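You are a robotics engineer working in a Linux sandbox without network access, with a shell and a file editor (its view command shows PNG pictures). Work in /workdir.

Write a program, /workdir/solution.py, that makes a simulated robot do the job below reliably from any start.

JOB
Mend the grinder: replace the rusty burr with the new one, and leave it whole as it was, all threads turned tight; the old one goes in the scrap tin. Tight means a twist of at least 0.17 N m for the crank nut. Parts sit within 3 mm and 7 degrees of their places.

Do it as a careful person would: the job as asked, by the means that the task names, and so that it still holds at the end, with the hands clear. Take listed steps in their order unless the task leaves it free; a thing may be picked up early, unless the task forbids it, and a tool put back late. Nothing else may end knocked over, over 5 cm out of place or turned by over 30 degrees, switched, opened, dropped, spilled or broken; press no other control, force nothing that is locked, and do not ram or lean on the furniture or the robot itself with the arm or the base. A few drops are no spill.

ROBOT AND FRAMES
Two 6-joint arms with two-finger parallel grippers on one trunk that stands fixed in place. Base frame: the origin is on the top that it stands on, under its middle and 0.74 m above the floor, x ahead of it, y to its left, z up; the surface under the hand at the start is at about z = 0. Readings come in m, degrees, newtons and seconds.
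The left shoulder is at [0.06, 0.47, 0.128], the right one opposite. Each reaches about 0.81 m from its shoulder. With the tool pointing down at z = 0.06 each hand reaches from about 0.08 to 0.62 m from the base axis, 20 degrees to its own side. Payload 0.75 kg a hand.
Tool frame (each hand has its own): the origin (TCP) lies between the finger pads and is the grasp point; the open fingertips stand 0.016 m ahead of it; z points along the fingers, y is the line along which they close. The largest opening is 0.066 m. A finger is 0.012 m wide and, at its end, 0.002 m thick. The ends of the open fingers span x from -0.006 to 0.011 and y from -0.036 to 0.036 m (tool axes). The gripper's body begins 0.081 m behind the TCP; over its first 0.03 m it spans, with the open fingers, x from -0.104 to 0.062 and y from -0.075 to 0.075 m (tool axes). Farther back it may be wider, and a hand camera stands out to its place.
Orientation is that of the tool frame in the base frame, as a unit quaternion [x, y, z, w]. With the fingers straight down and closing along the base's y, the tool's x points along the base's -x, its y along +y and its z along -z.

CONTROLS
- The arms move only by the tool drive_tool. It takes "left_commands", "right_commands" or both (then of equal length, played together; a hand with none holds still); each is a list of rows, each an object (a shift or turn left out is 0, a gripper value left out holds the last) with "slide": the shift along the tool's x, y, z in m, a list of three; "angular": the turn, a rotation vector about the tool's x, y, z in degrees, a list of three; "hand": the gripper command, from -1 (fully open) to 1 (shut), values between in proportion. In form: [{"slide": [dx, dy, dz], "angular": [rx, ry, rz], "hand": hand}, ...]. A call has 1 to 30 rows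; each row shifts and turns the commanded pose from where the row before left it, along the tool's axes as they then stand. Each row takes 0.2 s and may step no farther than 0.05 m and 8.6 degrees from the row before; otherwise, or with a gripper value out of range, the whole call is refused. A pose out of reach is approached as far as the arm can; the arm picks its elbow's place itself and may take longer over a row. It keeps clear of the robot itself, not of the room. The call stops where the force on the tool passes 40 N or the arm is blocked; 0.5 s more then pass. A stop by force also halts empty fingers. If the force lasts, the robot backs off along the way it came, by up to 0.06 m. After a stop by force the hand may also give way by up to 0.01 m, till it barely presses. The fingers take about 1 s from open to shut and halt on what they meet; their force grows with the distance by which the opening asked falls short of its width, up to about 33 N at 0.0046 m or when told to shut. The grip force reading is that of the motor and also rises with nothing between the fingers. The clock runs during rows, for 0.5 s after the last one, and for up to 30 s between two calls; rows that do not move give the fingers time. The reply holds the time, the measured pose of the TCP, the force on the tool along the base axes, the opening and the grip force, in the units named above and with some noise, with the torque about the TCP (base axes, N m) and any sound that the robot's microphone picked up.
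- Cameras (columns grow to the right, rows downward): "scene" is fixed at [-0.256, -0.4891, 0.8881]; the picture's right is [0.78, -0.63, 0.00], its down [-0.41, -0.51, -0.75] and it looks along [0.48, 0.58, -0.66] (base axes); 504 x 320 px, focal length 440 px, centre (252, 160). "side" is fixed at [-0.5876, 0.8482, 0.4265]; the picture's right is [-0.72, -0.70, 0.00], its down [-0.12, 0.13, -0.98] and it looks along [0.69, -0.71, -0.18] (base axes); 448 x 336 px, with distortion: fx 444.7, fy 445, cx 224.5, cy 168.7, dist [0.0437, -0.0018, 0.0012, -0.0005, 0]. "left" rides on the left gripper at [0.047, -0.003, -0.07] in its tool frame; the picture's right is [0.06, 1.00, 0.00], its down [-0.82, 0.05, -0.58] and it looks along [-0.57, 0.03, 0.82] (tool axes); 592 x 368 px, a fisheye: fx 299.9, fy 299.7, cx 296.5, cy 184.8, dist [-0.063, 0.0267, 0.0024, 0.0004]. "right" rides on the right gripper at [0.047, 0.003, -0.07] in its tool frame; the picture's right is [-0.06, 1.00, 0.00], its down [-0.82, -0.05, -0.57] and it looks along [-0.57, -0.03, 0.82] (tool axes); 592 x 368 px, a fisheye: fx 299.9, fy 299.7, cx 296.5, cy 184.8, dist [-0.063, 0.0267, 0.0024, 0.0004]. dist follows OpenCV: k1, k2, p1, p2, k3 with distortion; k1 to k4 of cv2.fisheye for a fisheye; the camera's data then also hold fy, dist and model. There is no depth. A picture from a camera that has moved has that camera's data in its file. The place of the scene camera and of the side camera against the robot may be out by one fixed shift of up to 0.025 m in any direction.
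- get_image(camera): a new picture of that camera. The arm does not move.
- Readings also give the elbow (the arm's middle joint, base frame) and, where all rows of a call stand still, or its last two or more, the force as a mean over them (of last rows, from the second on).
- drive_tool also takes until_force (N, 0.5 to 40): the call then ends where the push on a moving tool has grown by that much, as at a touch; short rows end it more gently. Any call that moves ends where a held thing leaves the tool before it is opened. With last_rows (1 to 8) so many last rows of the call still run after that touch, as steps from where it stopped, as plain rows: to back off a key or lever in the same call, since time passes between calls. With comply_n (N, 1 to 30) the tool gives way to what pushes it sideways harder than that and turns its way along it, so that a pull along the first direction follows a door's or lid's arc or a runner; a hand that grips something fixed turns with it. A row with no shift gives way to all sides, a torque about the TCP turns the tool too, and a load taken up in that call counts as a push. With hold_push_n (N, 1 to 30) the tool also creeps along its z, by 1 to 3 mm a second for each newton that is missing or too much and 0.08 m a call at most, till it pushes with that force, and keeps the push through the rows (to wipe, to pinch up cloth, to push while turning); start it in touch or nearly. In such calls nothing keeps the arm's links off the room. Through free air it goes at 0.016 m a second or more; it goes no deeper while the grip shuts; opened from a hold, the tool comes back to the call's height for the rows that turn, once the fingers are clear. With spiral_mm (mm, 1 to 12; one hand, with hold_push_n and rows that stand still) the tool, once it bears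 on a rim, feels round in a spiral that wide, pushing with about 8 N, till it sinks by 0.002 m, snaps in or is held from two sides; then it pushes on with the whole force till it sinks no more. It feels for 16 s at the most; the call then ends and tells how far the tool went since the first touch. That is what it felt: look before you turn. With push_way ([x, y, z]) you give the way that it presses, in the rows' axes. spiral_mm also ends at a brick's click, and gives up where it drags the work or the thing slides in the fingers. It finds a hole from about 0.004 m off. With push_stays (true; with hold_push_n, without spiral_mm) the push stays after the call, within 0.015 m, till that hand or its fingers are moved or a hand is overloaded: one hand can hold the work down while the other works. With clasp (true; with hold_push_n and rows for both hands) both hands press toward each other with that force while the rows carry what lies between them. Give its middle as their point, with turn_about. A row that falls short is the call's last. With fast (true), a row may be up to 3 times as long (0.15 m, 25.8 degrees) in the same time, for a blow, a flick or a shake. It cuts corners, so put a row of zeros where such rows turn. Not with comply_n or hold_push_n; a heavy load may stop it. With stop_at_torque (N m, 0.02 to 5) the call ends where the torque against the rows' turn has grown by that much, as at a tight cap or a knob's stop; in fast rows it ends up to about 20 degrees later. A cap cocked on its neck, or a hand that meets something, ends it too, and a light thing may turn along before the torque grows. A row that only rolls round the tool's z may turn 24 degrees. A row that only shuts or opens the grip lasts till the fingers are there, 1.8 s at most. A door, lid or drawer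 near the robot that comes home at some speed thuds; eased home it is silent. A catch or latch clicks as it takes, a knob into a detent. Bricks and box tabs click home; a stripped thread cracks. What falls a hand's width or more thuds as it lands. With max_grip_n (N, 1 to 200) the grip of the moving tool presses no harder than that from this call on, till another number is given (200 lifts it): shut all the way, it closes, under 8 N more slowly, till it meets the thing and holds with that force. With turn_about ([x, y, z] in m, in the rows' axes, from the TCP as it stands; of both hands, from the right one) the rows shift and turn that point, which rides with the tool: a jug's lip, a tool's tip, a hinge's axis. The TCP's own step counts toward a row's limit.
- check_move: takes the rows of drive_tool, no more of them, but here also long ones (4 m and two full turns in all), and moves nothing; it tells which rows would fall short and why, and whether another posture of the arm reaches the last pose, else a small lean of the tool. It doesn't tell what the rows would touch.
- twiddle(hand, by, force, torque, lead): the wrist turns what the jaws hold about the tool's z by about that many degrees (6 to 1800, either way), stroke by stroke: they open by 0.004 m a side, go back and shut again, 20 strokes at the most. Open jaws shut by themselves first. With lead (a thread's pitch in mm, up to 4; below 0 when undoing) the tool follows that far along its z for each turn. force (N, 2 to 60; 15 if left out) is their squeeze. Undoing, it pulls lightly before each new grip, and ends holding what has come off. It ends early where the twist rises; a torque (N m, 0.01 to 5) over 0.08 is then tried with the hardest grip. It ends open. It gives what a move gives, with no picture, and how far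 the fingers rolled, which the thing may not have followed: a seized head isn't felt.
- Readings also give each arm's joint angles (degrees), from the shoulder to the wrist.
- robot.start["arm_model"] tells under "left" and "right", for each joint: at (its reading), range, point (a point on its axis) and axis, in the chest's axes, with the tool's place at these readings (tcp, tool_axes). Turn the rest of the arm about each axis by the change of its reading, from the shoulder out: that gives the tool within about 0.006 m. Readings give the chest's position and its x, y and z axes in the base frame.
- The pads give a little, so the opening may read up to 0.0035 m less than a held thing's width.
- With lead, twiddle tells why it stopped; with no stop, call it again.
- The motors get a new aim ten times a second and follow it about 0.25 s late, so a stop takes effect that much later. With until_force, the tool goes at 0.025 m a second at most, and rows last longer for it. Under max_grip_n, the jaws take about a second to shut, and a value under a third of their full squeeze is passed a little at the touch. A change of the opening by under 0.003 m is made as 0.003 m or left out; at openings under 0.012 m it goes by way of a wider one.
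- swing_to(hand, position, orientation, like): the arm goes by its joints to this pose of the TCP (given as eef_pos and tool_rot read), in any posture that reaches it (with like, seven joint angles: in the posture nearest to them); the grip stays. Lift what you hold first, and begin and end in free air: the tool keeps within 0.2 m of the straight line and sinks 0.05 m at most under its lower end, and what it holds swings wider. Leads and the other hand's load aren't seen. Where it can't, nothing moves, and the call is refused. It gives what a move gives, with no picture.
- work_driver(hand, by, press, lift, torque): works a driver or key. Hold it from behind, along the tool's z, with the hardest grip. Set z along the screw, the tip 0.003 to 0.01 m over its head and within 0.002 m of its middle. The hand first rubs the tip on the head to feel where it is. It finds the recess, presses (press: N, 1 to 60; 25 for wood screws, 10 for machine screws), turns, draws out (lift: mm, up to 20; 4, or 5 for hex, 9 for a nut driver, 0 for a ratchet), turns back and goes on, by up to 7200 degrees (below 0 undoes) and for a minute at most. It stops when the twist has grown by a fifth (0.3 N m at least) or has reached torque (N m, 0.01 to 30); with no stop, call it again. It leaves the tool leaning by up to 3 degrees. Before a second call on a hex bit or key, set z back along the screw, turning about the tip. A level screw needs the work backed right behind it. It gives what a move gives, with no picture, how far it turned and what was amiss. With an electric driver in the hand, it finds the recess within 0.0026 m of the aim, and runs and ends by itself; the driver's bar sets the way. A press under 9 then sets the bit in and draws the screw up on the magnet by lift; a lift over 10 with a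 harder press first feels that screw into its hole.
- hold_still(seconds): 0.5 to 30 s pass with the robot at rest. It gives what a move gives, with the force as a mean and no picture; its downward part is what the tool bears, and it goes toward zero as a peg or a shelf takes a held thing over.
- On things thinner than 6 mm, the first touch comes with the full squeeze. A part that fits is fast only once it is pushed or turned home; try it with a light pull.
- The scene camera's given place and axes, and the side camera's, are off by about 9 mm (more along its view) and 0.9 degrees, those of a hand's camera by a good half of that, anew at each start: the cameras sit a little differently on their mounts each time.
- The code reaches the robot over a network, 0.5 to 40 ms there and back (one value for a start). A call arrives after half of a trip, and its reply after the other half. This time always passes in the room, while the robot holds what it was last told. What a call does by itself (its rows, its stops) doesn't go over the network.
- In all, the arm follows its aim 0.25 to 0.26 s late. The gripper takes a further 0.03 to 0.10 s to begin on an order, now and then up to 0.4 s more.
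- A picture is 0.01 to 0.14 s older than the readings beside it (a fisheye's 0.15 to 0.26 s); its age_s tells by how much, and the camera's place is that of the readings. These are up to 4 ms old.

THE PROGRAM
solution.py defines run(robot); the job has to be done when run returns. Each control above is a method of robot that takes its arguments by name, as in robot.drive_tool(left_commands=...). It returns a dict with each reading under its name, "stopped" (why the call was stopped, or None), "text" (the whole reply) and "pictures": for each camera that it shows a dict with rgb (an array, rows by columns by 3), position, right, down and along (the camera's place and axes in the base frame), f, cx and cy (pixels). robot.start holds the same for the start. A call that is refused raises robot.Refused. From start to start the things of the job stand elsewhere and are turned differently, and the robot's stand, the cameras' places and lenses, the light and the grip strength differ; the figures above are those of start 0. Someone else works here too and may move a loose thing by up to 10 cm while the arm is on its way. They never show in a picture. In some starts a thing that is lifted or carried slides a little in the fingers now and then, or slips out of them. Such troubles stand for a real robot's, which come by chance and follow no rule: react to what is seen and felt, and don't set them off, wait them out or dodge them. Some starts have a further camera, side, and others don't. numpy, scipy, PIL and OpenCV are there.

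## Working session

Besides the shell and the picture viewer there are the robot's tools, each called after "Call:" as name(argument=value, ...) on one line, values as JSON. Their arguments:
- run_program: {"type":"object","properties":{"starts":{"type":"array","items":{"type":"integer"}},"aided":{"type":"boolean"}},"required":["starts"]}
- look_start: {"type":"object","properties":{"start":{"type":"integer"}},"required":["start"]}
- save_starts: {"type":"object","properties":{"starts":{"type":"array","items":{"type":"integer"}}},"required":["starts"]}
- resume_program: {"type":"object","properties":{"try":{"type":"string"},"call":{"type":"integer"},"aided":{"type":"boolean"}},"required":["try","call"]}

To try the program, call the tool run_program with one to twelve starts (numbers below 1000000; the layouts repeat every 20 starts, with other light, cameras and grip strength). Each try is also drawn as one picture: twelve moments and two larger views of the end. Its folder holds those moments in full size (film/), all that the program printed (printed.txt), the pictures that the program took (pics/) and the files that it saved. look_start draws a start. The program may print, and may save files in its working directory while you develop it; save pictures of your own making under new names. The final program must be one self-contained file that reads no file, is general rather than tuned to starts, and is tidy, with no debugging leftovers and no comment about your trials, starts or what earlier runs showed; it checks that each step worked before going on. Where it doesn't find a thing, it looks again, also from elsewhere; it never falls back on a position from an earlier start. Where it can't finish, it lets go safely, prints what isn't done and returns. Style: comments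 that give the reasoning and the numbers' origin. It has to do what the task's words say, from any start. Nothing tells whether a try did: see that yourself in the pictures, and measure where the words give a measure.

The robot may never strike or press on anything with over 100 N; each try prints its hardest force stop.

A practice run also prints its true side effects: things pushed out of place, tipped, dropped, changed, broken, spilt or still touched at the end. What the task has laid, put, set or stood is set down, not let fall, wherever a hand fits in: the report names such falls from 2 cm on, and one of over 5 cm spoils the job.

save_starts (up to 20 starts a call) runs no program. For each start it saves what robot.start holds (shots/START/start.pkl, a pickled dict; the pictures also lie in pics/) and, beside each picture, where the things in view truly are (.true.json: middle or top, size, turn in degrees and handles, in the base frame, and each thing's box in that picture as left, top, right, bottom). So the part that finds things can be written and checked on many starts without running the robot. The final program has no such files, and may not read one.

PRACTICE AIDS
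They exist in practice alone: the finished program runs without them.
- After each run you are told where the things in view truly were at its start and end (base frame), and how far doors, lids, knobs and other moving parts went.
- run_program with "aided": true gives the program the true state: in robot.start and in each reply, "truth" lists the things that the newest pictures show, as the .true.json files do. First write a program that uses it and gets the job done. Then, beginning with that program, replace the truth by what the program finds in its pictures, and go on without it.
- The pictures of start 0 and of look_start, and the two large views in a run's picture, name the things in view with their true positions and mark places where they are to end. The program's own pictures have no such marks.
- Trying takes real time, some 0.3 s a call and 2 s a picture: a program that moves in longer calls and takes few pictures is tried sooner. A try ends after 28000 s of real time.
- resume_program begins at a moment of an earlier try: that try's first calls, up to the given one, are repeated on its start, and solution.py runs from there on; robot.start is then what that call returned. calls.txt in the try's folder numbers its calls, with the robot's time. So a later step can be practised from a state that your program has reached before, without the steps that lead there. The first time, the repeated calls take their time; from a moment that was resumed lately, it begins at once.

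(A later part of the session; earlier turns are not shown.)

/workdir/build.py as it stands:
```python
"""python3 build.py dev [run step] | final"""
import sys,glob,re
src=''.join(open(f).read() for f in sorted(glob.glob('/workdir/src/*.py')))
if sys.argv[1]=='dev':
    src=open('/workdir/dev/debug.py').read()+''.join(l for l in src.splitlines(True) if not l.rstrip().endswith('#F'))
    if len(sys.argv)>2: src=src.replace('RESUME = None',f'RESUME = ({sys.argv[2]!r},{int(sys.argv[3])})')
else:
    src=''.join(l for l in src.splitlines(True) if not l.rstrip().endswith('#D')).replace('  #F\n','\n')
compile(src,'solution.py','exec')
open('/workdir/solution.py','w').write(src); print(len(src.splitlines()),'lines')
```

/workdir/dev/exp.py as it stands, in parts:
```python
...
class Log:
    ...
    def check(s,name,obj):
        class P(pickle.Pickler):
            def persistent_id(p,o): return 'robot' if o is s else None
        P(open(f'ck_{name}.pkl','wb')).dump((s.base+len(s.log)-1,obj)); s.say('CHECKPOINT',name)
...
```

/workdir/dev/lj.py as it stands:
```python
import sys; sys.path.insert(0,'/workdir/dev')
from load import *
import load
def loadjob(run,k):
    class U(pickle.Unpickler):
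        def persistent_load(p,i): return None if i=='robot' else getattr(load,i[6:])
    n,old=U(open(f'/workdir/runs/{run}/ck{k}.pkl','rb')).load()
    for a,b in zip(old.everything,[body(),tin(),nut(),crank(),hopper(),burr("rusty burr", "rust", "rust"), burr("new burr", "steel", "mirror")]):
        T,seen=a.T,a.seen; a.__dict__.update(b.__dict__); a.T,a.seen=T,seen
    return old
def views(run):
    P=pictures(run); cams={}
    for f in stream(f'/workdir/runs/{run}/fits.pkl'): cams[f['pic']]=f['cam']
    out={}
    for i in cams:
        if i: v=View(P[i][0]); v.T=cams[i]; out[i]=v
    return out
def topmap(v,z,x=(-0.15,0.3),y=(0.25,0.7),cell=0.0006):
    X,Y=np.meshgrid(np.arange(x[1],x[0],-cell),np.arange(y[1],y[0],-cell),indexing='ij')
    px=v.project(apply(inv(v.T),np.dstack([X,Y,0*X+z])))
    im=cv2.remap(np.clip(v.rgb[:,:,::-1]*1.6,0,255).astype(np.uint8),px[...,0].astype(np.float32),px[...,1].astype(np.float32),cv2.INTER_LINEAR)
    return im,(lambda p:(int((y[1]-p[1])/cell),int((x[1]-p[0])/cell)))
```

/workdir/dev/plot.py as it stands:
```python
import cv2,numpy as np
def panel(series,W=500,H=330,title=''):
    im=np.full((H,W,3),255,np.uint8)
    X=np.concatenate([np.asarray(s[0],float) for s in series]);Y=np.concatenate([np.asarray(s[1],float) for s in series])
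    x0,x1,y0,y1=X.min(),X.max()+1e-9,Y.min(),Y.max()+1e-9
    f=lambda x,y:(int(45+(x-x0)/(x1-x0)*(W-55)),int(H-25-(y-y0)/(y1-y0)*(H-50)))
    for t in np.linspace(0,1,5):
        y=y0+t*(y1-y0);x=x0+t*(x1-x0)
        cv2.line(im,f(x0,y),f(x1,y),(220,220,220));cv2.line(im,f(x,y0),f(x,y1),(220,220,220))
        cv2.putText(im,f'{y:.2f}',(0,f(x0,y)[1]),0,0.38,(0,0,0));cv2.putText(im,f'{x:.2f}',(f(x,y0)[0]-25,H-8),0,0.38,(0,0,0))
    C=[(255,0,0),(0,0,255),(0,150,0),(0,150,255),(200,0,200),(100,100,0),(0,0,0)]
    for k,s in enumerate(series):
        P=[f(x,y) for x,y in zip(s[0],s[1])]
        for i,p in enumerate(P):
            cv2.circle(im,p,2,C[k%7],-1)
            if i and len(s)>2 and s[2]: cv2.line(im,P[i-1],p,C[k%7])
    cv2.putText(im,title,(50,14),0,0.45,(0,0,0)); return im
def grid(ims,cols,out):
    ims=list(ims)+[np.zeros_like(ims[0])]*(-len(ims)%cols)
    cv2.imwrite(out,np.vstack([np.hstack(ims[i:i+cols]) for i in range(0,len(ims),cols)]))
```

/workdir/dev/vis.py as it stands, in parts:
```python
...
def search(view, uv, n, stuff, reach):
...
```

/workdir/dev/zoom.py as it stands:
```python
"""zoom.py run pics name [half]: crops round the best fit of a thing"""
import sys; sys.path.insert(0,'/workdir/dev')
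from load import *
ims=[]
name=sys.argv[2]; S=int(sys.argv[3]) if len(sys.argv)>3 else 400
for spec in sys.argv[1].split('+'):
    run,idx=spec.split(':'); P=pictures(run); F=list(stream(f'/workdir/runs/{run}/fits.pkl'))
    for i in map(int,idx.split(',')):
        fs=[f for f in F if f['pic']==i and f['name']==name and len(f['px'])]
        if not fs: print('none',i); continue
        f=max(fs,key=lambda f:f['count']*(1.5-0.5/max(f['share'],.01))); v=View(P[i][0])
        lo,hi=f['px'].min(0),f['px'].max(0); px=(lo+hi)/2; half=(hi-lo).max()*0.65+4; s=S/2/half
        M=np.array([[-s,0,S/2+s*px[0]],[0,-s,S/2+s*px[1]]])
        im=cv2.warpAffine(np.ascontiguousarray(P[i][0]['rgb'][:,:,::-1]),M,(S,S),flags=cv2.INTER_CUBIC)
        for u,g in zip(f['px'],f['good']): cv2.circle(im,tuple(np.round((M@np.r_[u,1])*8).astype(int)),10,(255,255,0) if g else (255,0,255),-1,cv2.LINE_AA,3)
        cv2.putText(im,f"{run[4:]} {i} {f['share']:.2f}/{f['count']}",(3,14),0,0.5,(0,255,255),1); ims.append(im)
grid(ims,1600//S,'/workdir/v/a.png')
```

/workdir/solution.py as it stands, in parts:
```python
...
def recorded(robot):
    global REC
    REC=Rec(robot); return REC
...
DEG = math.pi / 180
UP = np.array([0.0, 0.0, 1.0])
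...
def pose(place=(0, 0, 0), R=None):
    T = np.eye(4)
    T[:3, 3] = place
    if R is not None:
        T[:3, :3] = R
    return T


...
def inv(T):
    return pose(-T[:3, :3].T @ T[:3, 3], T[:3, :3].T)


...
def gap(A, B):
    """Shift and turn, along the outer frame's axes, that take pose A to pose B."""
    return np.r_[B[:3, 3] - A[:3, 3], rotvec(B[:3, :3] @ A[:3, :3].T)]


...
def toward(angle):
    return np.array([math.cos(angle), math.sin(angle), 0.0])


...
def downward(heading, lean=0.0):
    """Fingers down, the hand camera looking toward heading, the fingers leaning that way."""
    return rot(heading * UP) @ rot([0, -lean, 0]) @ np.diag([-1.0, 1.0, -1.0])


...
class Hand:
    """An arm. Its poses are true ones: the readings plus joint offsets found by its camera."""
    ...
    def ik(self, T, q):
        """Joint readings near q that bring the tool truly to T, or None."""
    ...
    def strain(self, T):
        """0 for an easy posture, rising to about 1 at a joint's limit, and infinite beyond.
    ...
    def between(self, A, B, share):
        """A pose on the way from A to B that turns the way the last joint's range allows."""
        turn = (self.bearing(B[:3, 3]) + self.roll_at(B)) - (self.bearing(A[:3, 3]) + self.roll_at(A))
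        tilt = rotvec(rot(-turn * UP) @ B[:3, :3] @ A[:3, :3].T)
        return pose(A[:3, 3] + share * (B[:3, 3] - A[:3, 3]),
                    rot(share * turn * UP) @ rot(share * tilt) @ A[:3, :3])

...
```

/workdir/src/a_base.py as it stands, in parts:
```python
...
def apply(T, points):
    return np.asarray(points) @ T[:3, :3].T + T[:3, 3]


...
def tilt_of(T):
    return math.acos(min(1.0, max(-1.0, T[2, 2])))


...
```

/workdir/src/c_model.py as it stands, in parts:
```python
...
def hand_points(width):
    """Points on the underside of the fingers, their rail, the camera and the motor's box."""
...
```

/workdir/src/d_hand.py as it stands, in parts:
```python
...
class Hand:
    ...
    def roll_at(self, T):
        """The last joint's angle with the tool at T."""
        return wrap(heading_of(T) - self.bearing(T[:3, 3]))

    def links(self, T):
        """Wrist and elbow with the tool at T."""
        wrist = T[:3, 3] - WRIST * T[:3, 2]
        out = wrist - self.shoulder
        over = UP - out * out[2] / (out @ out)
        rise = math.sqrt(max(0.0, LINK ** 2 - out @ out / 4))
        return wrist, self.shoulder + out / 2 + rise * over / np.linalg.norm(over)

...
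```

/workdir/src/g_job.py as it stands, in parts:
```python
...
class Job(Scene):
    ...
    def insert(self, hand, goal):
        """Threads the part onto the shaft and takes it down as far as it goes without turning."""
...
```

```bash
cd /workdir && cat dev/hopyaw.py dev/load.py; python3 dev/hopyaw.py '026*' | cut -c1-220 | head -60
```

```text
import sys,glob,pickle,re
def stream(path):
    f=open(path,'rb')
    while True:
        try: yield pickle.load(f)
        except Exception: return
for d in sorted(glob.glob('/workdir/runs/'+sys.argv[1])):
    try: txt=open(d+'/out.txt').read()
    except Exception: continue
    m=re.search(r'\[(\d+) p\d+ \d+s\] ===== screw',txt)
    if not m or 'END 0' not in txt: continue
    n0=int(m.group(1)); ys=[]; cr=None
    for i,(n,k,r) in enumerate(stream(d+'/log.pkl')):
        if i<n0-3 or not isinstance(r,dict): continue
        for t in r.get('truth') or []:
            if t['name']=='grinder hopper' and (not ys or ys[-1]!=t['yaw']): ys.append(t['yaw'])
            if t['name']=='grinder crank': cr=(t['yaw'],t.get('tilt'))
    print(d.split('/')[-1],ys,cr)
import glob,pickle,sys
import numpy as np
np.set_printoptions(suppress=True,precision=2,linewidth=200)
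exec(compile(open('/workdir/dev/debug.py').read()+''.join(open(f).read() for f in sorted(glob.glob('/workdir/src/*.py'))),'core','exec'))
from plot import grid
def draw(view,sets,s=2,crop=None,gain=1,text=None):
    im=cv2.resize(np.clip(view.rgb[:,:,::-1]*gain,0,255).astype(np.uint8),None,fx=s,fy=s,interpolation=cv2.INTER_CUBIC)
    for uv,c in sets:
        for u in uv: cv2.circle(im,tuple(np.round(((u+0.5)*s-0.5)*8).astype(int)),8,c,-1,cv2.LINE_AA,3)
    if view.fisheye: im=im[::-1,::-1]
    if crop: im=im[int(crop[1]*s):int(crop[3]*s),int(crop[0]*s):int(crop[2]*s)]
    im=np.ascontiguousarray(im)
    if text: cv2.putText(im,text,(3,14),0,0.5,(0,255,255),1)
    return im
def marks(view,edge):
    if len(edge.pixels)==0: return []
    off,sure=find_edges(view,edge,2); g=(sure>0)&(np.abs(off)<1.2)
    return [(edge.pixels[g],(255,255,0)),(edge.pixels[~g],(255,0,255))]
def shots(path,cam=None):
    L=pickle.load(open(path+'/log.pkl','rb')); out=[]; last=L[0][2]
    for n,k,r in L:
        if n=='note' : continue
        if 'left_eef_pos' in r: last=r
        if n=='get_image' and (cam is None or k['camera']==cam): out.append((View(r['pictures'][k['camera']]),last,k['camera'],r.get('truth')))
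    return L[0][2],out
def read_pose(r,cam): return pose(r[cam+'_eef_pos'],Rotation.from_quat(r[cam+'_tool_rot']).as_matrix())

def stream(path):
    f=open(path,'rb')
    while True:
        try: yield pickle.load(f)
        except (EOFError,pickle.UnpicklingError): return
def pictures(run):
    out=[None]; last=None
    for n,k,r in stream(f'/workdir/runs/{run}/log.pkl'):
        if 'left_eef_pos' in r: last=r
        if n=='get_image': out.append((r['pictures'][k['camera']],k['camera'],last,r.get('truth')))
    return out
026_start25 [-90.0] (-91.0, 0)
026_start27 [-94.0] (-90.0, 0)
026_start28 [-90.0] (-90.0, 0)
026_start29 [-89.0] (-90.0, 0)
026_start30 [-91.0] (-91.0, 0)
026_start31 [-95.0, -92.0, -137.0, -138.0, -137.0, -138.0, -137.0, -138.0, -137.0, -136.0, -146.0, -145.0] (-91.0, 0)
026_start33 [-91.0] (-91.0, 0)
026_start34 [-89.0] (-90.0, 0)
026_start35 [-90.0] (-91.0, 0)
026_start36 [-90.0] (-90.0, 0)
```

```bash
cd /workdir && python3 dev/zoom.py 026_start31:51,72,88,89,91,104 "hopper" 520
```

```text
none 88
```

View /workdir/v/a.png

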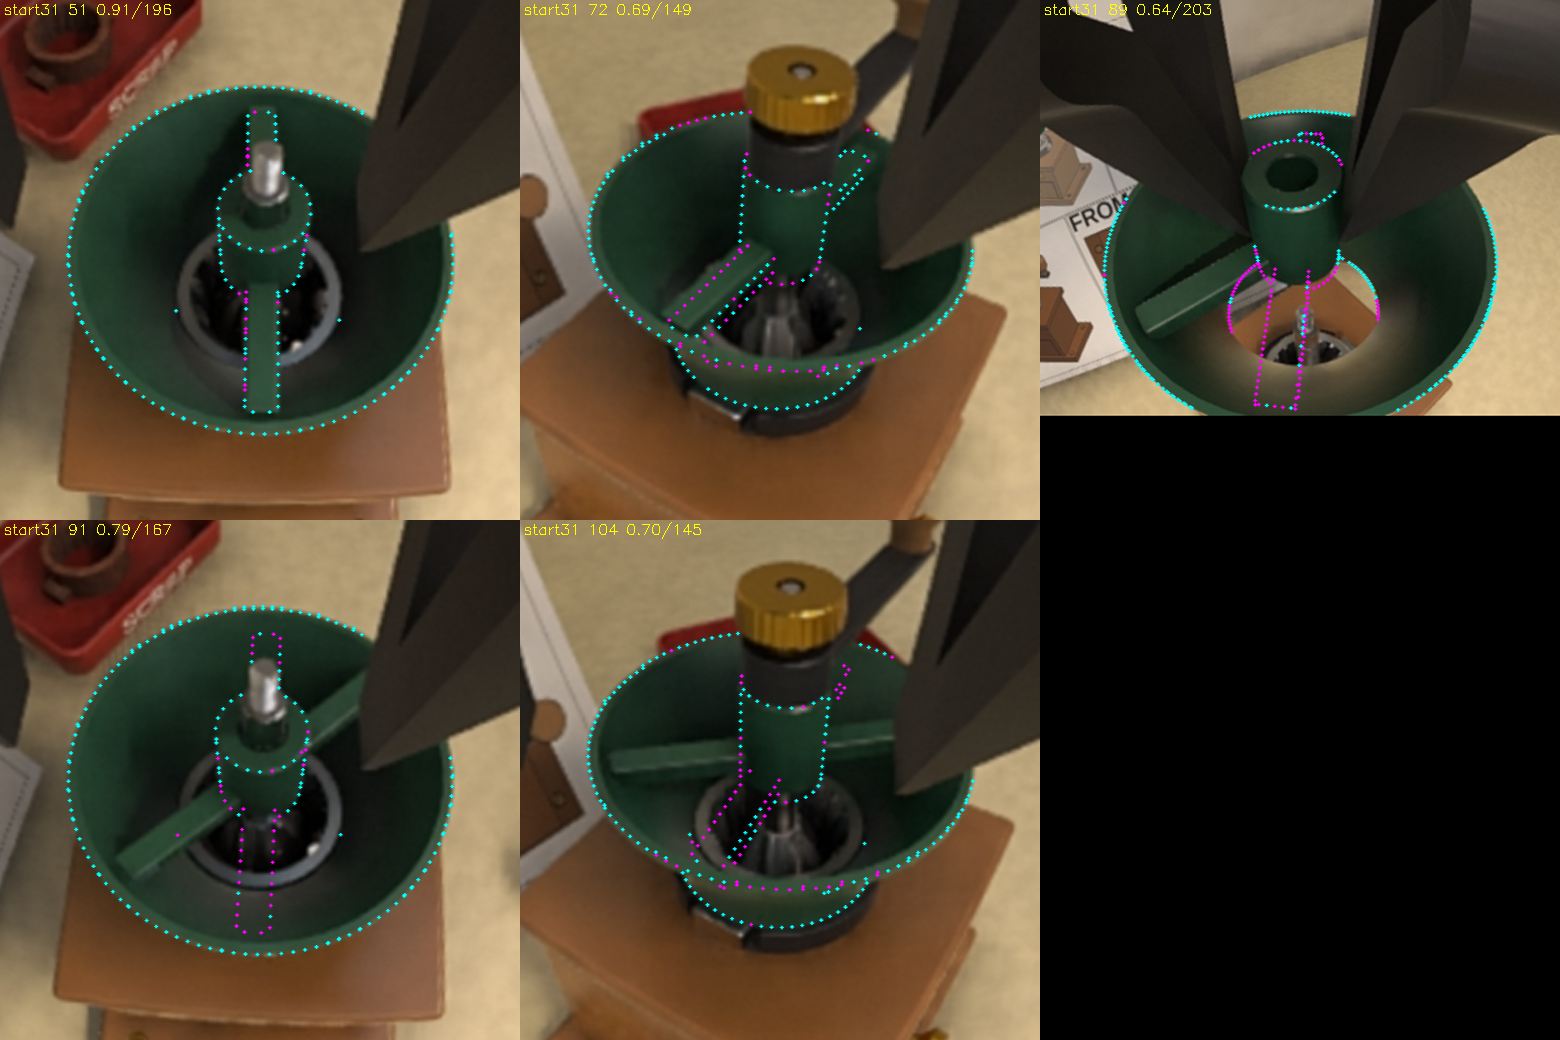

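```bash
cd /workdir && cat > dev/trace.py <<'EOF'
"""trace.py run name from to : truth changes of a thing"""
import sys,pickle
def stream(path):
    f=open(path,'rb')
    while True:
        try: yield pickle.load(f)
        except Exception: return
last=None
for i,(n,k,r) in enumerate(stream(f'/workdir/runs/{sys.argv[1]}/log.pkl')):
    if not int(sys.argv[3])<=i<=int(sys.argv[4]): continue
    for t in r.get('truth') or []:
        if t['name']==sys.argv[2]:
            s=(t.get('centre'),t.get('yaw'),t.get('tilt'))
            if s!=last: print(i,n,s); last=s
EOF
python3 dev/trace.py 026_start31 "grinder hopper" 350 580; echo; python3 dev/trace.py 026_start27 "grinder hopper" 280 420; python3 - <<'EOF'
import sys; sys.path.insert(0,'/workdir/dev')
from lj import *
L=list(stream('/workdir/runs/026_start31/log.pkl'))
for i in (366,367,368,369,370,377,378,379,416):
    n,k,r=L[i]; print(i,n,len(k.get('left_commands',[])),r.get('left_eef_pos'),r.get('left_joint angles'),r.get('left_wrist_force'),r.get('left_elbow')); print('   ',r['text'][:420].replace('\n',' | '))
EOF
```

```text
350 drive_tool ([0.295, 0.05, 0.139], -90.0, 0)
351 drive_tool ([0.295, 0.05, 0.138], -90.0, 0)
352 drive_tool ([0.295, 0.049, 0.138], -90.0, 0)
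355 drive_tool ([0.295, 0.05, 0.138], -90.0, 0)
368 drive_tool ([0.296, 0.05, 0.139], -87.0, 2)
372 drive_tool ([0.295, 0.051, 0.139], -91.0, 2)
373 drive_tool ([0.295, 0.05, 0.138], -94.0, 0)
378 drive_tool ([0.295, 0.049, 0.138], -94.0, 0)
382 drive_tool ([0.296, 0.05, 0.138], -95.0, 0)

280 drive_tool ([0.245, -0.051, 0.189], -90.0, 1)
281 drive_tool ([0.245, -0.05, 0.19], -90.0, 1)
282 drive_tool ([0.245, -0.049, 0.184], -90.0, 0)
283 drive_tool ([0.245, -0.05, 0.182], -90.0, 0)
284 drive_tool ([0.247, -0.05, 0.182], -90.0, 0)
285 drive_tool ([0.246, -0.051, 0.178], -90.0, 1)
286 drive_tool ([0.244, -0.05, 0.175], -90.0, 1)
287 drive_tool ([0.246, -0.05, 0.158], -90.0, 0)
288 drive_tool ([0.245, -0.05, 0.156], -90.0, 0)
289 drive_tool ([0.245, -0.05, 0.154], -90.0, 0)
290 drive_tool ([0.246, -0.05, 0.149], -90.0, 0)
291 drive_tool ([0.245, -0.05, 0.148], -91.0, 0)
292 drive_tool ([0.245, -0.051, 0.144], -90.0, 1)
293 drive_tool ([0.245, -0.05, 0.14], -90.0, 1)
295 drive_tool ([0.245, -0.05, 0.139], -90.0, 1)
296 drive_tool ([0.245, -0.049, 0.138], -91.0, 0)
297 drive_tool ([0.245, -0.049, 0.138], -90.0, 0)
380 drive_tool ([0.244, -0.05, 0.138], -94.0, 0)
366 drive_tool 1 [0.142, 0.2821, 0.2379] [67.0, -30.6, 0.0, 116.6, -0.7, 92.0, -1.6] [-3.2, 1.6, -4.8] [0.0203, 0.5631, 0.4171]
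    t: 594.5 | left_eef_pos: [0.142, 0.2821, 0.2379] | left_tool_rot: [0.563, 0.826, -0.005, 0.018] | left_wrist_force: [-3.2, 1.6, -4.8] | left_mean force: [-2.23, 1.04, -3.89] | left_ft_torque: [-0.07, -0.05, 0.06] | left_gripper_width: 0.0657 | left_gripper_force: 0.0 | left_joint angles: [67.0, -30.6, 0.0, 116.6, -0.7, 92.0, -1.6] | left_elbow: [0.0203, 0.5631, 0.4171] | right_eef_pos: [0.2823, -0.4752, 0.326] | right_tool_rot: [0.021, 0.
367 drive_tool 17 [0.161, 0.1598, 0.2034] [55.7, -11.3, 0.0, 111.6, 28.1, 75.6, -83.3] [-3.6, 3.8, -3.5] [0.0598, 0.4699, 0.4342]
    t: 598.5 | left_eef_pos: [0.161, 0.1598, 0.2034] | left_tool_rot: [0.889, 0.389, -0.223, 0.09] | left_wrist_force: [-3.6, 3.8, -3.5] | left_ft_torque: [0.02, -0.09, 0.11] | left_gripper_width: 0.0657 | left_gripper_force: 0.1 | left_joint angles: [55.7, -11.3, 0.0, 111.6, 28.1, 75.6, -83.3] | left_elbow: [0.0598, 0.4699, 0.4342] | right_eef_pos: [0.2823, -0.4752, 0.326] | right_tool_rot: [0.021, 0.999, -0.023, 0.024] | right_wrist_force: 
368 drive_tool 16 [0.1675, 0.0818, 0.1028] [56.4, 23.0, 0.0, 93.4, 38.8, 86.4, -127.7] [-0.7, 0.8, 0.8] [0.155, 0.3269, 0.3812]
    t: 602.1 | left_eef_pos: [0.1675, 0.0818, 0.1028] | left_tool_rot: [0.927, 0.053, -0.37, 0.036] | left_wrist_force: [-0.7, 0.8, 0.8] | left_ft_torque: [-0.04, -0.21, 0.0] | left_gripper_width: 0.0657 | left_gripper_force: 0.0 | left_joint angles: [56.4, 23.0, 0.0, 93.4, 38.8, 86.4, -127.7] | left_elbow: [0.155, 0.3269, 0.3812] | right_eef_pos: [0.2823, -0.4752, 0.326] | right_tool_rot: [0.021, 0.999, -0.023, 0.024] | right_wrist_force: [0
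369 swing_to 0 [0.1675, 0.0818, 0.1028] [56.4, 23.0, 0.0, 93.4, 38.8, 86.4, -127.7] [-0.4, 1.2, 8.0] [0.155, 0.3269, 0.3812]
    t: 602.8 | left_eef_pos: [0.1675, 0.0818, 0.1028] | left_tool_rot: [0.927, 0.053, -0.37, 0.036] | left_wrist_force: [-0.4, 1.2, 8.0] | left_ft_torque: [-0.07, -0.78, 0.17] | left_gripper_width: 0.0657 | left_gripper_force: 0.1 | left_joint angles: [56.4, 23.0, 0.0, 93.4, 38.8, 86.4, -127.7] | left_elbow: [0.155, 0.3269, 0.3812] | right_eef_pos: [0.2823, -0.4752, 0.326] | right_tool_rot: [0.021, 0.999, -0.023, 0.024] | right_wrist_force: [
370 drive_tool 1 [0.1675, 0.0818, 0.1028] [56.4, 23.0, 0.0, 93.3, 38.8, 86.4, -127.7] [0.3, 1.5, 3.0] [0.155, 0.3269, 0.3812]
    t: 603.5 | left_eef_pos: [0.1675, 0.0818, 0.1028] | left_tool_rot: [0.927, 0.053, -0.37, 0.036] | left_wrist_force: [0.3, 1.5, 3.0] | left_ft_torque: [-0.07, -0.29, -0.06] | left_gripper_width: 0.0657 | left_gripper_force: 0.0 | left_joint angles: [56.4, 23.0, 0.0, 93.3, 38.8, 86.4, -127.7] | left_elbow: [0.155, 0.3269, 0.3812] | right_eef_pos: [0.2823, -0.4752, 0.326] | right_tool_rot: [0.021, 0.999, -0.023, 0.024] | right_wrist_force: [
377 drive_tool 16 [0.1563, 0.1562, 0.1989] [58.0, -15.0, 0.0, 116.2, 27.2, 67.5, -89.1] [-4.8, 3.6, -2.8] [0.0489, 0.4869, 0.4331]
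    t: 618.5 | left_eef_pos: [0.1563, 0.1562, 0.1989] | left_tool_rot: [0.908, 0.339, -0.191, 0.153] | left_wrist_force: [-4.8, 3.6, -2.8] | left_ft_torque: [0.01, -0.08, 0.11] | left_gripper_width: 0.0657 | left_gripper_force: 0.1 | left_joint angles: [58.0, -15.0, 0.0, 116.2, 27.2, 67.5, -89.1] | left_elbow: [0.0489, 0.4869, 0.4331] | right_eef_pos: [0.2823, -0.4752, 0.326] | right_tool_rot: [0.021, 0.999, -0.023, 0.024] | right_wrist_force
378 drive_tool 15 [0.1723, 0.0895, 0.0994] [53.9, 20.1, 0.0, 99.7, 42.5, 81.3, -142.6] [-2.4, 5.1, -1.4] [0.1538, 0.3421, 0.3888]
    t: 621.8 | left_eef_pos: [0.1723, 0.0895, 0.0994] | left_tool_rot: [0.924, -0.012, -0.364, 0.118] | left_wrist_force: [-2.4, 5.1, -1.4] | left_ft_torque: [-0.12, -0.09, 0.02] | left_gripper_width: 0.0657 | left_gripper_force: 0.0 | left_joint angles: [53.9, 20.1, 0.0, 99.7, 42.5, 81.3, -142.6] | left_elbow: [0.1538, 0.3421, 0.3888] | right_eef_pos: [0.2823, -0.4752, 0.326] | right_tool_rot: [0.021, 0.999, -0.023, 0.024] | right_wrist_forc
379 swing_to 0 [0.1723, 0.0897, 0.0994] [53.9, 20.1, 0.0, 99.7, 42.5, 81.3, -142.5] [-0.9, 0.4, 7.5] [0.1538, 0.3421, 0.3888]
    t: 622.6 | left_eef_pos: [0.1723, 0.0897, 0.0994] | left_tool_rot: [0.924, -0.013, -0.364, 0.117] | left_wrist_force: [-0.9, 0.4, 7.5] | left_ft_torque: [-0.06, -0.57, 0.09] | left_gripper_width: 0.0657 | left_gripper_force: 0.0 | left_joint angles: [53.9, 20.1, 0.0, 99.7, 42.5, 81.3, -142.5] | left_elbow: [0.1538, 0.3421, 0.3888] | right_eef_pos: [0.2823, -0.4752, 0.326] | right_tool_rot: [0.021, 0.999, -0.023, 0.024] | right_wrist_force
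416 drive_tool 17 [0.1296, 0.1655, 0.3783] [90.6, 2.8, 0.0, 60.2, -26.6, 125.6, -71.1] [-0.2, 6.4, -7.0] [0.0587, 0.3961, 0.4249]
    t: 696.3 | left_eef_pos: [0.1296, 0.1655, 0.3783] | left_tool_rot: [0.939, 0.273, 0.205, -0.039] | left_wrist_force: [-0.2, 6.4, -7.0] | left_ft_torque: [-0.05, -0.03, -0.1] | left_gripper_width: 0.0483 | left_gripper_force: 0.1 | left_joint angles: [90.6, 2.8, 0.0, 60.2, -26.6, 125.6, -71.1] | left_elbow: [0.0587, 0.3961, 0.4249] | left hand out of reach, approached as far as the arm can: row 16 (row 16: joint 5 at its end (1 is at t
```

```bash
cd /workdir && grep -E "note|SETBACK|STOPPED|plan|stopped|=====|weigh|mounted|parking|home|gate|at grip" runs/026_start26/out.txt | cut -c1-200 | awk '/seat the new burr/{f=1} f' | head -30; python3 - <<'EOF'
import sys,re; sys.path.insert(0,'/workdir/dev')
from lj import *
from collections import Counter
C=Counter()
for d in sorted(glob.glob('/workdir/runs/02[3-6]*')):
    for i,(n,k,r) in enumerate(stream(d+'/log.pkl')):
        m=re.search(r'(\w+) hand out of reach.*',r.get('text',''))
        if m:
            s=m.group(1); C[d[-11:]]+=1
            if C[d[-11:]]<4: print(d[-11:],i,r[s+'_joint angles'],np.array(r[s+'_eef_pos']),m.group(0)[52:260])
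print(C)
L=next(stream('/workdir/runs/026_start26/log.pkl'))
print(L[2]['arm_model']['left']['range'],L[2]['arm_model']['right']['range'])
EOF
```

```text
[208 p33 377s] ===== seat the new burr
[213 p34 391s]   note new burr at [168.6 364.2   8.5] yaw -89.0 tilt 0.0 | truth@213 [165. 362.  11.] yaw -88.0 tilt 0
[213 p34 391s] plan new burr seat left 1.35 turn -90 lean 24 seat 0
[219 p35 408s]   note new burr at [165.5 366.1   5.3] yaw -89.2 tilt 0.0 | truth@219 [165. 362.  11.] yaw -88.0 tilt 0
[222 p36 411s]   note new burr at [166.1 365.9   6.9] yaw -88.6 tilt 0.0 | truth@222 [165. 362.  11.] yaw -88.0 tilt 0
[232 p36 420s]   at grip [ 4.03 -1.92 25.32 -0.63 -1.14 -1.29]
[233 p36 421s] SETBACK the fingers did not close on the new burr
[236 p36 426s] plan new burr seat left 1.9 turn -75 lean 12 seat 0
[240 p37 432s]   note new burr at [167.  366.3   3.7] yaw -49.7 tilt 0.0 | truth@240 [165. 362.  11.] yaw -88.0 tilt 0
[240 p37 432s] SETBACK the new burr does not lie as it did
[246 p38 440s]   note new burr at [166.6 366.1   4.5] yaw -87.5 tilt 0.0 | truth@246 [165. 362.  11.] yaw -88.0 tilt 0
[246 p38 440s] plan new burr seat left 2.38 turn -75 lean 24 seat 0
[250 p39 445s]   note new burr at [166.  366.    5.1] yaw -88.3 tilt 0.0 | truth@250 [165. 362.  11.] yaw -88.0 tilt 0
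[253 p40 448s]   note new burr at [166.3 365.4   4.8] yaw -130.2 tilt 0.0 | truth@253 [165. 362.  11.] yaw -88.0 tilt 0
[253 p40 448s] SETBACK the new burr does not lie as it did
[259 p41 455s]   note new burr at [166.2 366.1   4.4] yaw 146.9 tilt 0.0 | truth@259 [165. 362.  11.] yaw -88.0 tilt 0
[259 p41 455s] plan new burr seat left 2.9 turn 60 lean 12 seat 0
[263 p42 460s]   note new burr at [166.4 365.4   5.3] yaw 125.8 tilt 0.0 | truth@263 [165. 362.  11.] yaw -88.0 tilt 0
[263 p42 460s] SETBACK the new burr does not lie as it did
[269 p43 467s]   note new burr at [166.7 366.3   5.1] yaw 116.9 tilt 0.0 | truth@269 [165. 362.  11.] yaw -88.0 tilt 0
[269 p43 467s] plan new burr seat left 3.01 turn 90 lean 12 seat 0
[273 p44 471s]   note new burr at [167.1 365.8   5.6] yaw 129.4 tilt 0.0 | truth@273 [165. 362.  11.] yaw -88.0 tilt 0
[276 p45 473s]   note new burr at [167.2 365.8   6.3] yaw 118.4 tilt 0.0 | truth@276 [165. 362.  11.] yaw -88.0 tilt 0
[286 p45 483s]   at grip [ 5.46 59.28 67.68  6.97  6.11 -5.22]
[287 p45 484s] SETBACK the fingers did not close on the new burr
[287 p45 484s] STOPPED row 1 steps farther than a row can; nothing moved
026_start26 220 [27.0, -14.3, 0.0, 143.3, 16.5, 72.7, -154.9] [0.17 0.35 0.07]  can: row 4 (row 4: the arm would meet the robot's body; short by 0.004 m and 0.0 degrees)
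026_start26 223 [27.0, -14.3, 0.0, 143.4, 16.5, 72.6, -154.9] [0.17 0.35 0.06]  can: row 1 (row 1: the arm would meet the robot's body; short by 0.009 m and 2.0 degrees)
026_start26 224 [27.1, -13.5, 0.0, 143.8, 16.5, 70.7, -155.7] [0.17 0.35 0.06]  can: row 4 (row 4: the arm would meet the robot's body; short by 0.006 m and 0.0 degrees)
026_start31 416 [90.6, 2.8, 0.0, 60.2, -26.6, 125.6, -71.1] [0.13 0.17 0.38]  can: row 16 (row 16: joint 5 at its end (1 is at the shoulder); short by 0.004 m and 3.0 degrees)
Counter({'026_start26': 23, '026_start31': 1})
[[-175.0, 175.0], [-104.0, 70.0], [0.0, 0.0], [2.0, 178.0], [-175.0, 175.0], [-105.0, 126.0], [-175.0, 175.0]] [[-175.0, 175.0], [-104.0, 70.0], [0.0, 0.0], [2.0, 178.0], [-175.0, 175.0], [-105.0, 126.0], [-175.0, 175.0]]
```

```bash
cd /workdir && cat > dev/exp_check.py <<'EOF'


def run(robot):
    robot = recorded(robot)
    hand = Hand(robot, "left")
    rng = np.random.default_rng(0)
    out = []
    while len(out) < 700:
        near_mast = len(out) >= 500
        if near_mast:
            place = np.array([rng.uniform(0.03, 0.2), rng.uniform(-0.15, 0.25), rng.uniform(0.01, 0.25)])
        else:
            place = hand.shoulder * (1, 1, 0) + rng.uniform(0.11, 0.26) * toward(rng.uniform(-90, 20) * DEG) + rng.choice([0.015, 0.015, 0.05, 0.12]) * UP
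        T = pose(place, downward(rng.uniform(-math.pi, math.pi), rng.choice([0, 12, 12, 24, 40]) * DEG))
        if hand.strain(T) == math.inf:
            continue
        q = hand.q
        poses = [hand.T]
        for share in np.linspace(0, 1, 13)[1:]:
            B = hand.between(hand.T, T, share)
            q = hand.ik(B, q) if q is not None else None
            poses.append(B)
        if q is None:
            continue
        rows = []
        for a, b in zip(poses[::2], poses[2::2]):
            step = gap(np.eye(4), inv(a) @ b)
            rows.append({"slide": step[:3].tolist(), "angular": (step[3:] / DEG).tolist()})
        try:
            r = robot.check_move(left_commands=rows)
        except robot.Refused as e:
            r = {"text": "REFUSED " + str(e)}
        out.append((T, q, r))
    pickle.dump(out, open("check.pkl", "wb"))
EOF
python3 build.py dev && cat dev/exp_check.py >> solution.py; python3 dev/zoom.py 026_start26:34,36,37,40,41,42,44,45 "new burr" 400
```

```text
2020 lines
```

View /workdir/v/a.png

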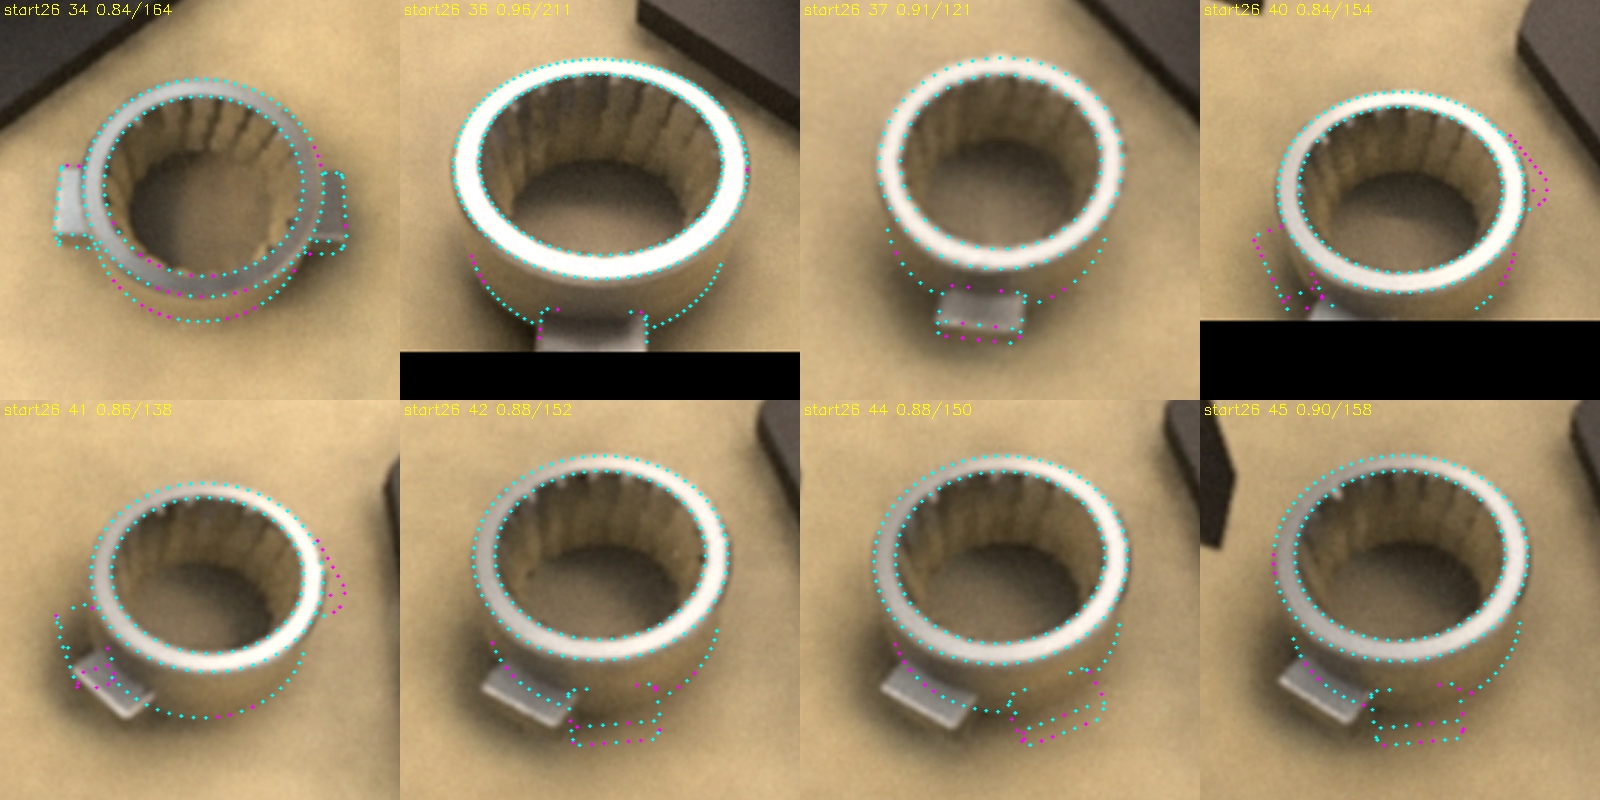

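Call:
run_program(starts=[26], aided=true)

```text
start 26: the program ran to its end; ended at 14 s after 701 calls; force stops 0; side effects: none; picture: runs/029_start26/film.png
truly, at the start (base frame, m): new burr middle [0.165, 0.362, 0.011], turned -178.0 degrees; grinder hopper middle [0.195, 0.05, 0.138], turned -90.0 degrees; grinder crank middle [0.195, 0.008, 0.189], turned -90.0 degrees; crank nut middle [0.195, 0.05, 0.188], turned -90.0 degrees; rusty burr middle [0.195, 0.05, 0.108], turned -90.0 degrees; scrap tin top [0.136, -0.172, 0.004], turned -53.0 degrees; leaflet middle [0.435, 0.114, 0.133], turned -94.0 degrees; grinder drawer middle [0.177, 0.05, 0.028], slid to 0.0 (shut 0.0, open 0.065)
truly, at the end (base frame, m): new burr middle [0.165, 0.362, 0.011], turned -178.0 degrees; grinder hopper middle [0.195, 0.05, 0.138], turned -90.0 degrees; grinder crank middle [0.195, 0.008, 0.189], turned -90.0 degrees; crank nut middle [0.195, 0.05, 0.188], turned -90.0 degrees; rusty burr middle [0.195, 0.05, 0.108], turned -90.0 degrees; scrap tin top [0.136, -0.172, 0.004], turned -53.0 degrees; leaflet middle [0.435, 0.114, 0.133], turned -94.0 degrees; grinder drawer middle [0.177, 0.05, 0.028], slid to 0.0 (shut 0.0, open 0.065)
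truly, parts that move: grinder drawer slides from 0 (shut) to 65 (open) mm: 0 at the start, 0 to 0 on the way, 0 at the end
```

```bash
cd /workdir && python3 - <<'EOF'
import sys,re; sys.path.insert(0,'/workdir/dev')
from lj import *
from collections import Counter
O=pickle.load(open('runs/029_start26/check.pkl','rb'))
print(O[0][2].keys())
C=Counter(re.sub(r'[\d.]+','#',r['text'])[:200] for T,q,r in O)
for k,v in C.most_common(8): print(v,k)
job=loadjob('026_start26',1); h=job.hands[0]
rows=[]
for T,q,r in O:
    bad='row 6:' in r['text'] and 'body' in r['text'].split('row 6:')[1][:60]
    P=apply(T,hand_points(0.066)); d=np.hypot(*(P-h.shoulder)[:,:2].T)
    w,e=h.links(T)
    rows.append((bad,np.hypot(*(T[:3,3]-h.shoulder)[:2]),d.min(),np.hypot(*(w-h.shoulder)[:2]),np.linalg.norm(w-h.shoulder),q[2]/DEG,T[2,3],np.hypot(*T[:2,3]),np.hypot(*P[:,:2].T).min(),h.roll_at(T)/DEG,180-tilt_of(T)/DEG))
R=np.array(rows); np.set_printoptions(precision=3)
print('bad',R[:500,0].sum(),R[500:,0].sum())
B=R[:500][R[:500,0]>0]; print('base bad: max',B.max(0)); print(B[np.argsort(-B[:,2])][:12])
G=R[:500][R[:500,0]==0]; print('good min',G.min(0)); print(G[np.argsort(G[:,2])][:8])
B=R[500:][R[500:,0]>0]; print(B[np.argsort(-B[:,8])][:8])
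EOF
```

```text
dict_keys(['stopped', 'text', 'every row is in reach', 'truth', 'pictures'])
626 every row is in reach
18 left hand would fall short: row # (row #: the arm would meet the robot's body; short by # m and # degrees; no clear posture reaches the last pose from here)
14 left hand would fall short: row # (row #: the arm would meet the robot's body; short by # m and # degrees; no clear posture reaches the last pose from here; it does with the tool turned by [#, #, -#] 
14 left hand would fall short: row # (row #: the arm would meet the robot's body; short by # m and # degrees; no clear posture reaches the last pose from here; it does with the tool turned by [#, #, #] d
12 left hand would fall short: row # (row #: the arm would meet the robot's body; short by # m and # degrees; no clear posture reaches the last pose from here; it does with the tool turned by [-#, #, #] 
11 left hand would fall short: row #, # (row #: the arm would meet the robot's body; short by # m and # degrees; no clear posture reaches the last pose from here)
2 left hand would fall short: row # (row #: the arm would meet the robot's body; short by # m and # degrees; no clear posture reaches the last pose from here; it does with the tool turned by [#, -#, -#]
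1 left hand would fall short: row # (row #: the arm would meet the robot's body; short by # m and # degrees; no clear posture reaches the last pose from here; it does with the tool turned by [-#, #, -#]
bad 51.0 12.0
base bad: max [  1.      0.211   0.112   0.244   0.247 159.547   0.05    0.562   0.492 140.555  40.   ]
[[   1.       0.16     0.112    0.244    0.247  143.17     0.015    0.354    0.297 -114.458   40.   ]
 [   1.       0.211    0.108    0.179    0.184  155.933    0.015    0.39     0.357  -57.785   40.   ]
 [   1.       0.175    0.101    0.223    0.227  147.344    0.015    0.318    0.213   93.277   40.   ]
 [   1.       0.18     0.098    0.18     0.2    152.791    0.015    0.427    0.351  120.907    0.   ]
 [   1.       0.171    0.096    0.193    0.21   150.777    0.015    0.445    0.351 -115.767   12.   ]
 [   1.       0.192    0.096    0.168    0.182  156.277    0.015    0.29     0.217  -60.945   24.   ]
 [   1.       0.196    0.094    0.169    0.174  157.872    0.015    0.29     0.251  -58.64    40.   ]
 [   1.       0.158    0.093    0.222    0.225  147.588    0.015    0.389    0.271  100.971   40.   ]
 [   1.       0.166    0.092    0.215    0.219  148.919    0.015    0.314    0.217   93.1     40.   ]
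 [   1.       0.168    0.088    0.181    0.209  150.951    0.05     0.432    0.33    85.113   24.   ]
 [   1.       0.17     0.086    0.17     0.21   150.807    0.05     0.418    0.347  115.211    0.   ]
 [   1.       0.168    0.086    0.168    0.19   154.802    0.015    0.413    0.347   99.048    0.   ]]
good min [   0.       0.113    0.036    0.161    0.167  116.742    0.015    0.222    0.134 -157.773    0.   ]
[[   0.       0.115    0.036    0.162    0.167  159.288    0.015    0.408    0.375  -83.314   40.   ]
 [   0.       0.114    0.046    0.177    0.191  154.609    0.015    0.369    0.262  129.317   24.   ]
 [   0.       0.131    0.046    0.164    0.249  142.724    0.12     0.531    0.445  137.02    12.   ]
 [   0.       0.113    0.046    0.175    0.189  154.949    0.015    0.448    0.376 -127.754   24.   ]
 [   0.       0.117    0.047    0.177    0.181  156.487    0.015    0.5      0.38    91.906   40.   ]
 [   0.       0.125    0.05     0.161    0.175  157.647    0.015    0.488    0.381  100.584   24.   ]
 [   0.       0.122    0.051    0.18     0.185  155.739    0.015    0.516    0.481  -92.004   40.   ]
 [   0.       0.147    0.054    0.184    0.202  152.347    0.015    0.352    0.266  148.777   12.   ]]
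[[   1.       0.486    0.376    0.486    0.495   81.581    0.024    0.091    0.008  143.673    0.   ]
 [   1.       0.428    0.381    0.518    0.522   72.32     0.037    0.062    0.008  128.907   40.   ]
 [   1.       0.484    0.371    0.484    0.529   69.733    0.141    0.036    0.007 -151.611    0.   ]
 [   1.       0.483    0.391    0.516    0.539   65.731    0.088    0.044    0.006 -141.524   12.   ]
 [   1.       0.421    0.332    0.397    0.41   106.081    0.036    0.07     0.006  -52.519   12.   ]
 [   1.       0.556    0.451    0.481    0.483   85.562    0.01     0.104    0.005   48.968   40.   ]
 [   1.       0.474    0.382    0.436    0.472   88.865    0.114    0.041    0.004   20.846   12.   ]
 [   1.       0.392    0.356    0.51     0.521   72.714    0.083    0.087    0.004 -153.07    40.   ]]
```

```bash
cd /workdir && python3 - <<'EOF'
import sys,re; sys.path.insert(0,'/workdir/dev')
from lj import *
O=pickle.load(open('runs/029_start26/check.pkl','rb'))[:500]
print({str(r.get('every row is in reach')) for T,q,r in O})
job=loadjob('026_start26',1); h=job.hands[0]
bad=np.array(['short' in r['text'] for T,q,r in O]); print(bad.sum())
res=[]
for pz in (-0.2,-0.15,-0.12,-0.1,-0.08,-0.05,0):
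  for px in (-0.08,-0.05,-0.03,0,0.03):
   for py in (0,0.03,0.05,0.07):
    for sz in (0.03,0.06,0.09,0.128,0.16):
        c=np.r_[h.shoulder[:2],sz]
        d=np.array([np.linalg.norm(apply(T,[[px,py,pz],[px,-py,pz]])-c,axis=1).min() for T,q,r in O])
        thr=d[bad].max(); res.append(((d[~bad]<thr).sum(),px,py,pz,sz,round(thr,3)))
for r in sorted(res)[:6]: print(r)
d=np.array([np.linalg.norm(apply(T,hand_points(0.066))-np.r_[h.shoulder[:2],0.06],axis=1).min() for T,q,r in O]); print(d[bad].max(),(d[~bad]<d[bad].max()).sum())
for (T,q,r),b in zip(O,bad):
    if b: print(np.round(q/DEG),end=' ')
EOF
```

```text
{'', 'None'}
62
(np.int64(29), -0.03, 0, -0.12, 0.09, np.float64(0.193))
(np.int64(30), -0.03, 0, -0.12, 0.06, np.float64(0.205))
(np.int64(30), -0.03, 0.03, -0.1, 0.06, np.float64(0.172))
(np.int64(30), 0, 0, -0.08, 0.03, np.float64(0.198))
(np.int64(32), -0.03, 0.03, -0.12, 0.09, np.float64(0.171))
(np.int64(34), -0.03, 0, -0.1, 0.06, np.float64(0.199))
0.11518603962276189 45
[ 97. -13. 155. -14.  60. 159.] [ -51.   -7.  160.   53.   52. -145.] [ 23.  -2. 152. -28.  64. 159.] [  30.  -17.  154.   15.   47. -120.] [ 15. -15. 156. -21.  57. 147.] [ 37. -15. 157. -26.  53. 137.] [ -52.   -4.  156.   29.   63. -159.] [ 34. -17. 154.   0.  44. 134.] [  -5.  -17.  154.   15.   47. -121.] [ 48.  -5. 156. -28.  64. 159.] [ 48. -17. 155.  -9.  53. 151.] [100. -20. 148.  -9.  61. 144.] [ 15. -19. 156. -17.  44. 102.] [122.   1. 149. -34.  63. 154.] [   9.  -10.  152.   17.   58. -153.] [ 13. -16. 154. -14.  49. 127.] [ -34.   -5.  157.   37.   60. -154.] [   5.  -16.  156.   39.   66. -141.] [  51.  -18.  154.   -0.   44. -135.] [   5.  -13.  155.   14.   60. -159.] [ 83.   2. 148. -30.  65. 157.] [  21.   -0.  150.   26.   66. -160.] [  34.    5.  143.   25.   68. -160.]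 [  16.  -13.  151.   13.   50. -136.] [ 52. -18. 156. -11.  51. 140.] [ 88. -22. 153. -26.  60. 124.] [ -8. -23. 151. -10.  61. 137.] [  13.  -16.  154.   12.   50. -136.] [ -11.  -14.  152.    8.   52. -153.] [  41.   -6.  158.   55.   51. -143.] [111.   2. 147. -34.  63. 153.] [  47.  -24.  151.   13.   58. -116.] [ 38. -16. 158. -22.  56. 145.] [100. -26. 153. -15.  55. 101.] [  -4.   -7.  159.   31.   62. -158.] [  59.  -14.  156.   37.   43. -114.] [ 57. -21. 152. -26.  60. 124.] [  17.  -17.  155.   16.   46. -115.] [  4. -17. 155. -16.  47. 116.] [ 36. -25. 151.   0.  54. 115.] [ 50. -27. 152.   0.  55. 120.] [  41.  -14.  155.   35.   69. -145.] [ -7. -19. 155.   0.  44. 128.] [  31.  -18.  154.   -0.   44. -132.] [ -1. -26. 153. -13.  58. 118.] [ 52. -15. 157. -28.  52. 133.] [ 22. -23. 150.  -7.  63. 153.] [ -24.  -11.  149.    7.   53. -156.] [ 38. -19. 155.   0.  44.  99.] [  52.  -13.  145.   11.   70. -159.] [ 58. -20. 151. -26.  61. 127.] [  32.  -15.  153.    6.   53. -160.] [  63.  -26.  152.   12.   60. -126.] [ 33. -16. 153.   0.  43. 121.] [ 56. -14. 154. -41.  65. 139.] [113. -20. 152. -20.  66. 140.] [ 44. -26. 152. -12.  59. 123.] [   6.   -4.  156.   57.   50. -142.] [ -22.  -20.  151.   13.   70. -155.] [ 29. -26. 152.  15.  54. -98.] [  43.  -22.  153.   23.   64. -134.] [ 60. -13. 155. -19.  58. 151.] 
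```

```bash
cd /workdir && grep -hE "weigh crank nut" runs/026_start3[0346]/out.txt runs/026_start2[58]/out.txt | cut -c1-100 | awk 'NR%4==0'; python3 dev/zoom.py 026_start31:70,68+026_start34:$(grep -E "weigh crank nut" runs/026_start34/out.txt | tail -1 | sed 's/.* p\([0-9]*\) .*/\1/')+026_start25:$(grep -E "weigh crank nut" runs/026_start25/out.txt | tail -1 | sed 's/.* p\([0-9]*\) .*/\1/')+026_start30:$(grep -E "weigh crank nut" runs/026_start30/out.txt | tail -1 | sed 's/.* p\([0-9]*\) .*/\1/')+026_start36:$(grep -E "weigh crank nut" runs/026_start36/out.txt | tail -1 | sed 's/.* p\([0-9]*\) .*/\1/') "crank nut" 520
```

```text
[394 p61 626s]   weigh crank nut [-0.67 -0.01  0.81 -0.01 -4.63  0.02] 0.88 68
[393 p57 653s]   weigh crank nut [ 0.21  0.02 -0.24  0.17  0.38 -0.06] 0.99 73
[392 p57 627s]   weigh crank nut [ 0.23 -0.03 -0.2   0.04  0.63 -0.  ] 0.99 73
[437 p61 716s]   weigh crank nut [-0.37  0.01  0.38  0.04 -0.63 -0.05] 0.97 70
[106 p15 230s]   weigh crank nut [ 0.6  -0.04 -0.59 -0.33  4.31 -0.14] 0.99 76
[105 p15 227s]   weigh crank nut [-0.02  0.03  0.05 -0.11  0.14  0.02] 0.95 71
[103 p15 216s]   weigh crank nut [-0.08  0.04  0.26 -0.04  0.3   0.  ] 0.92 61
```

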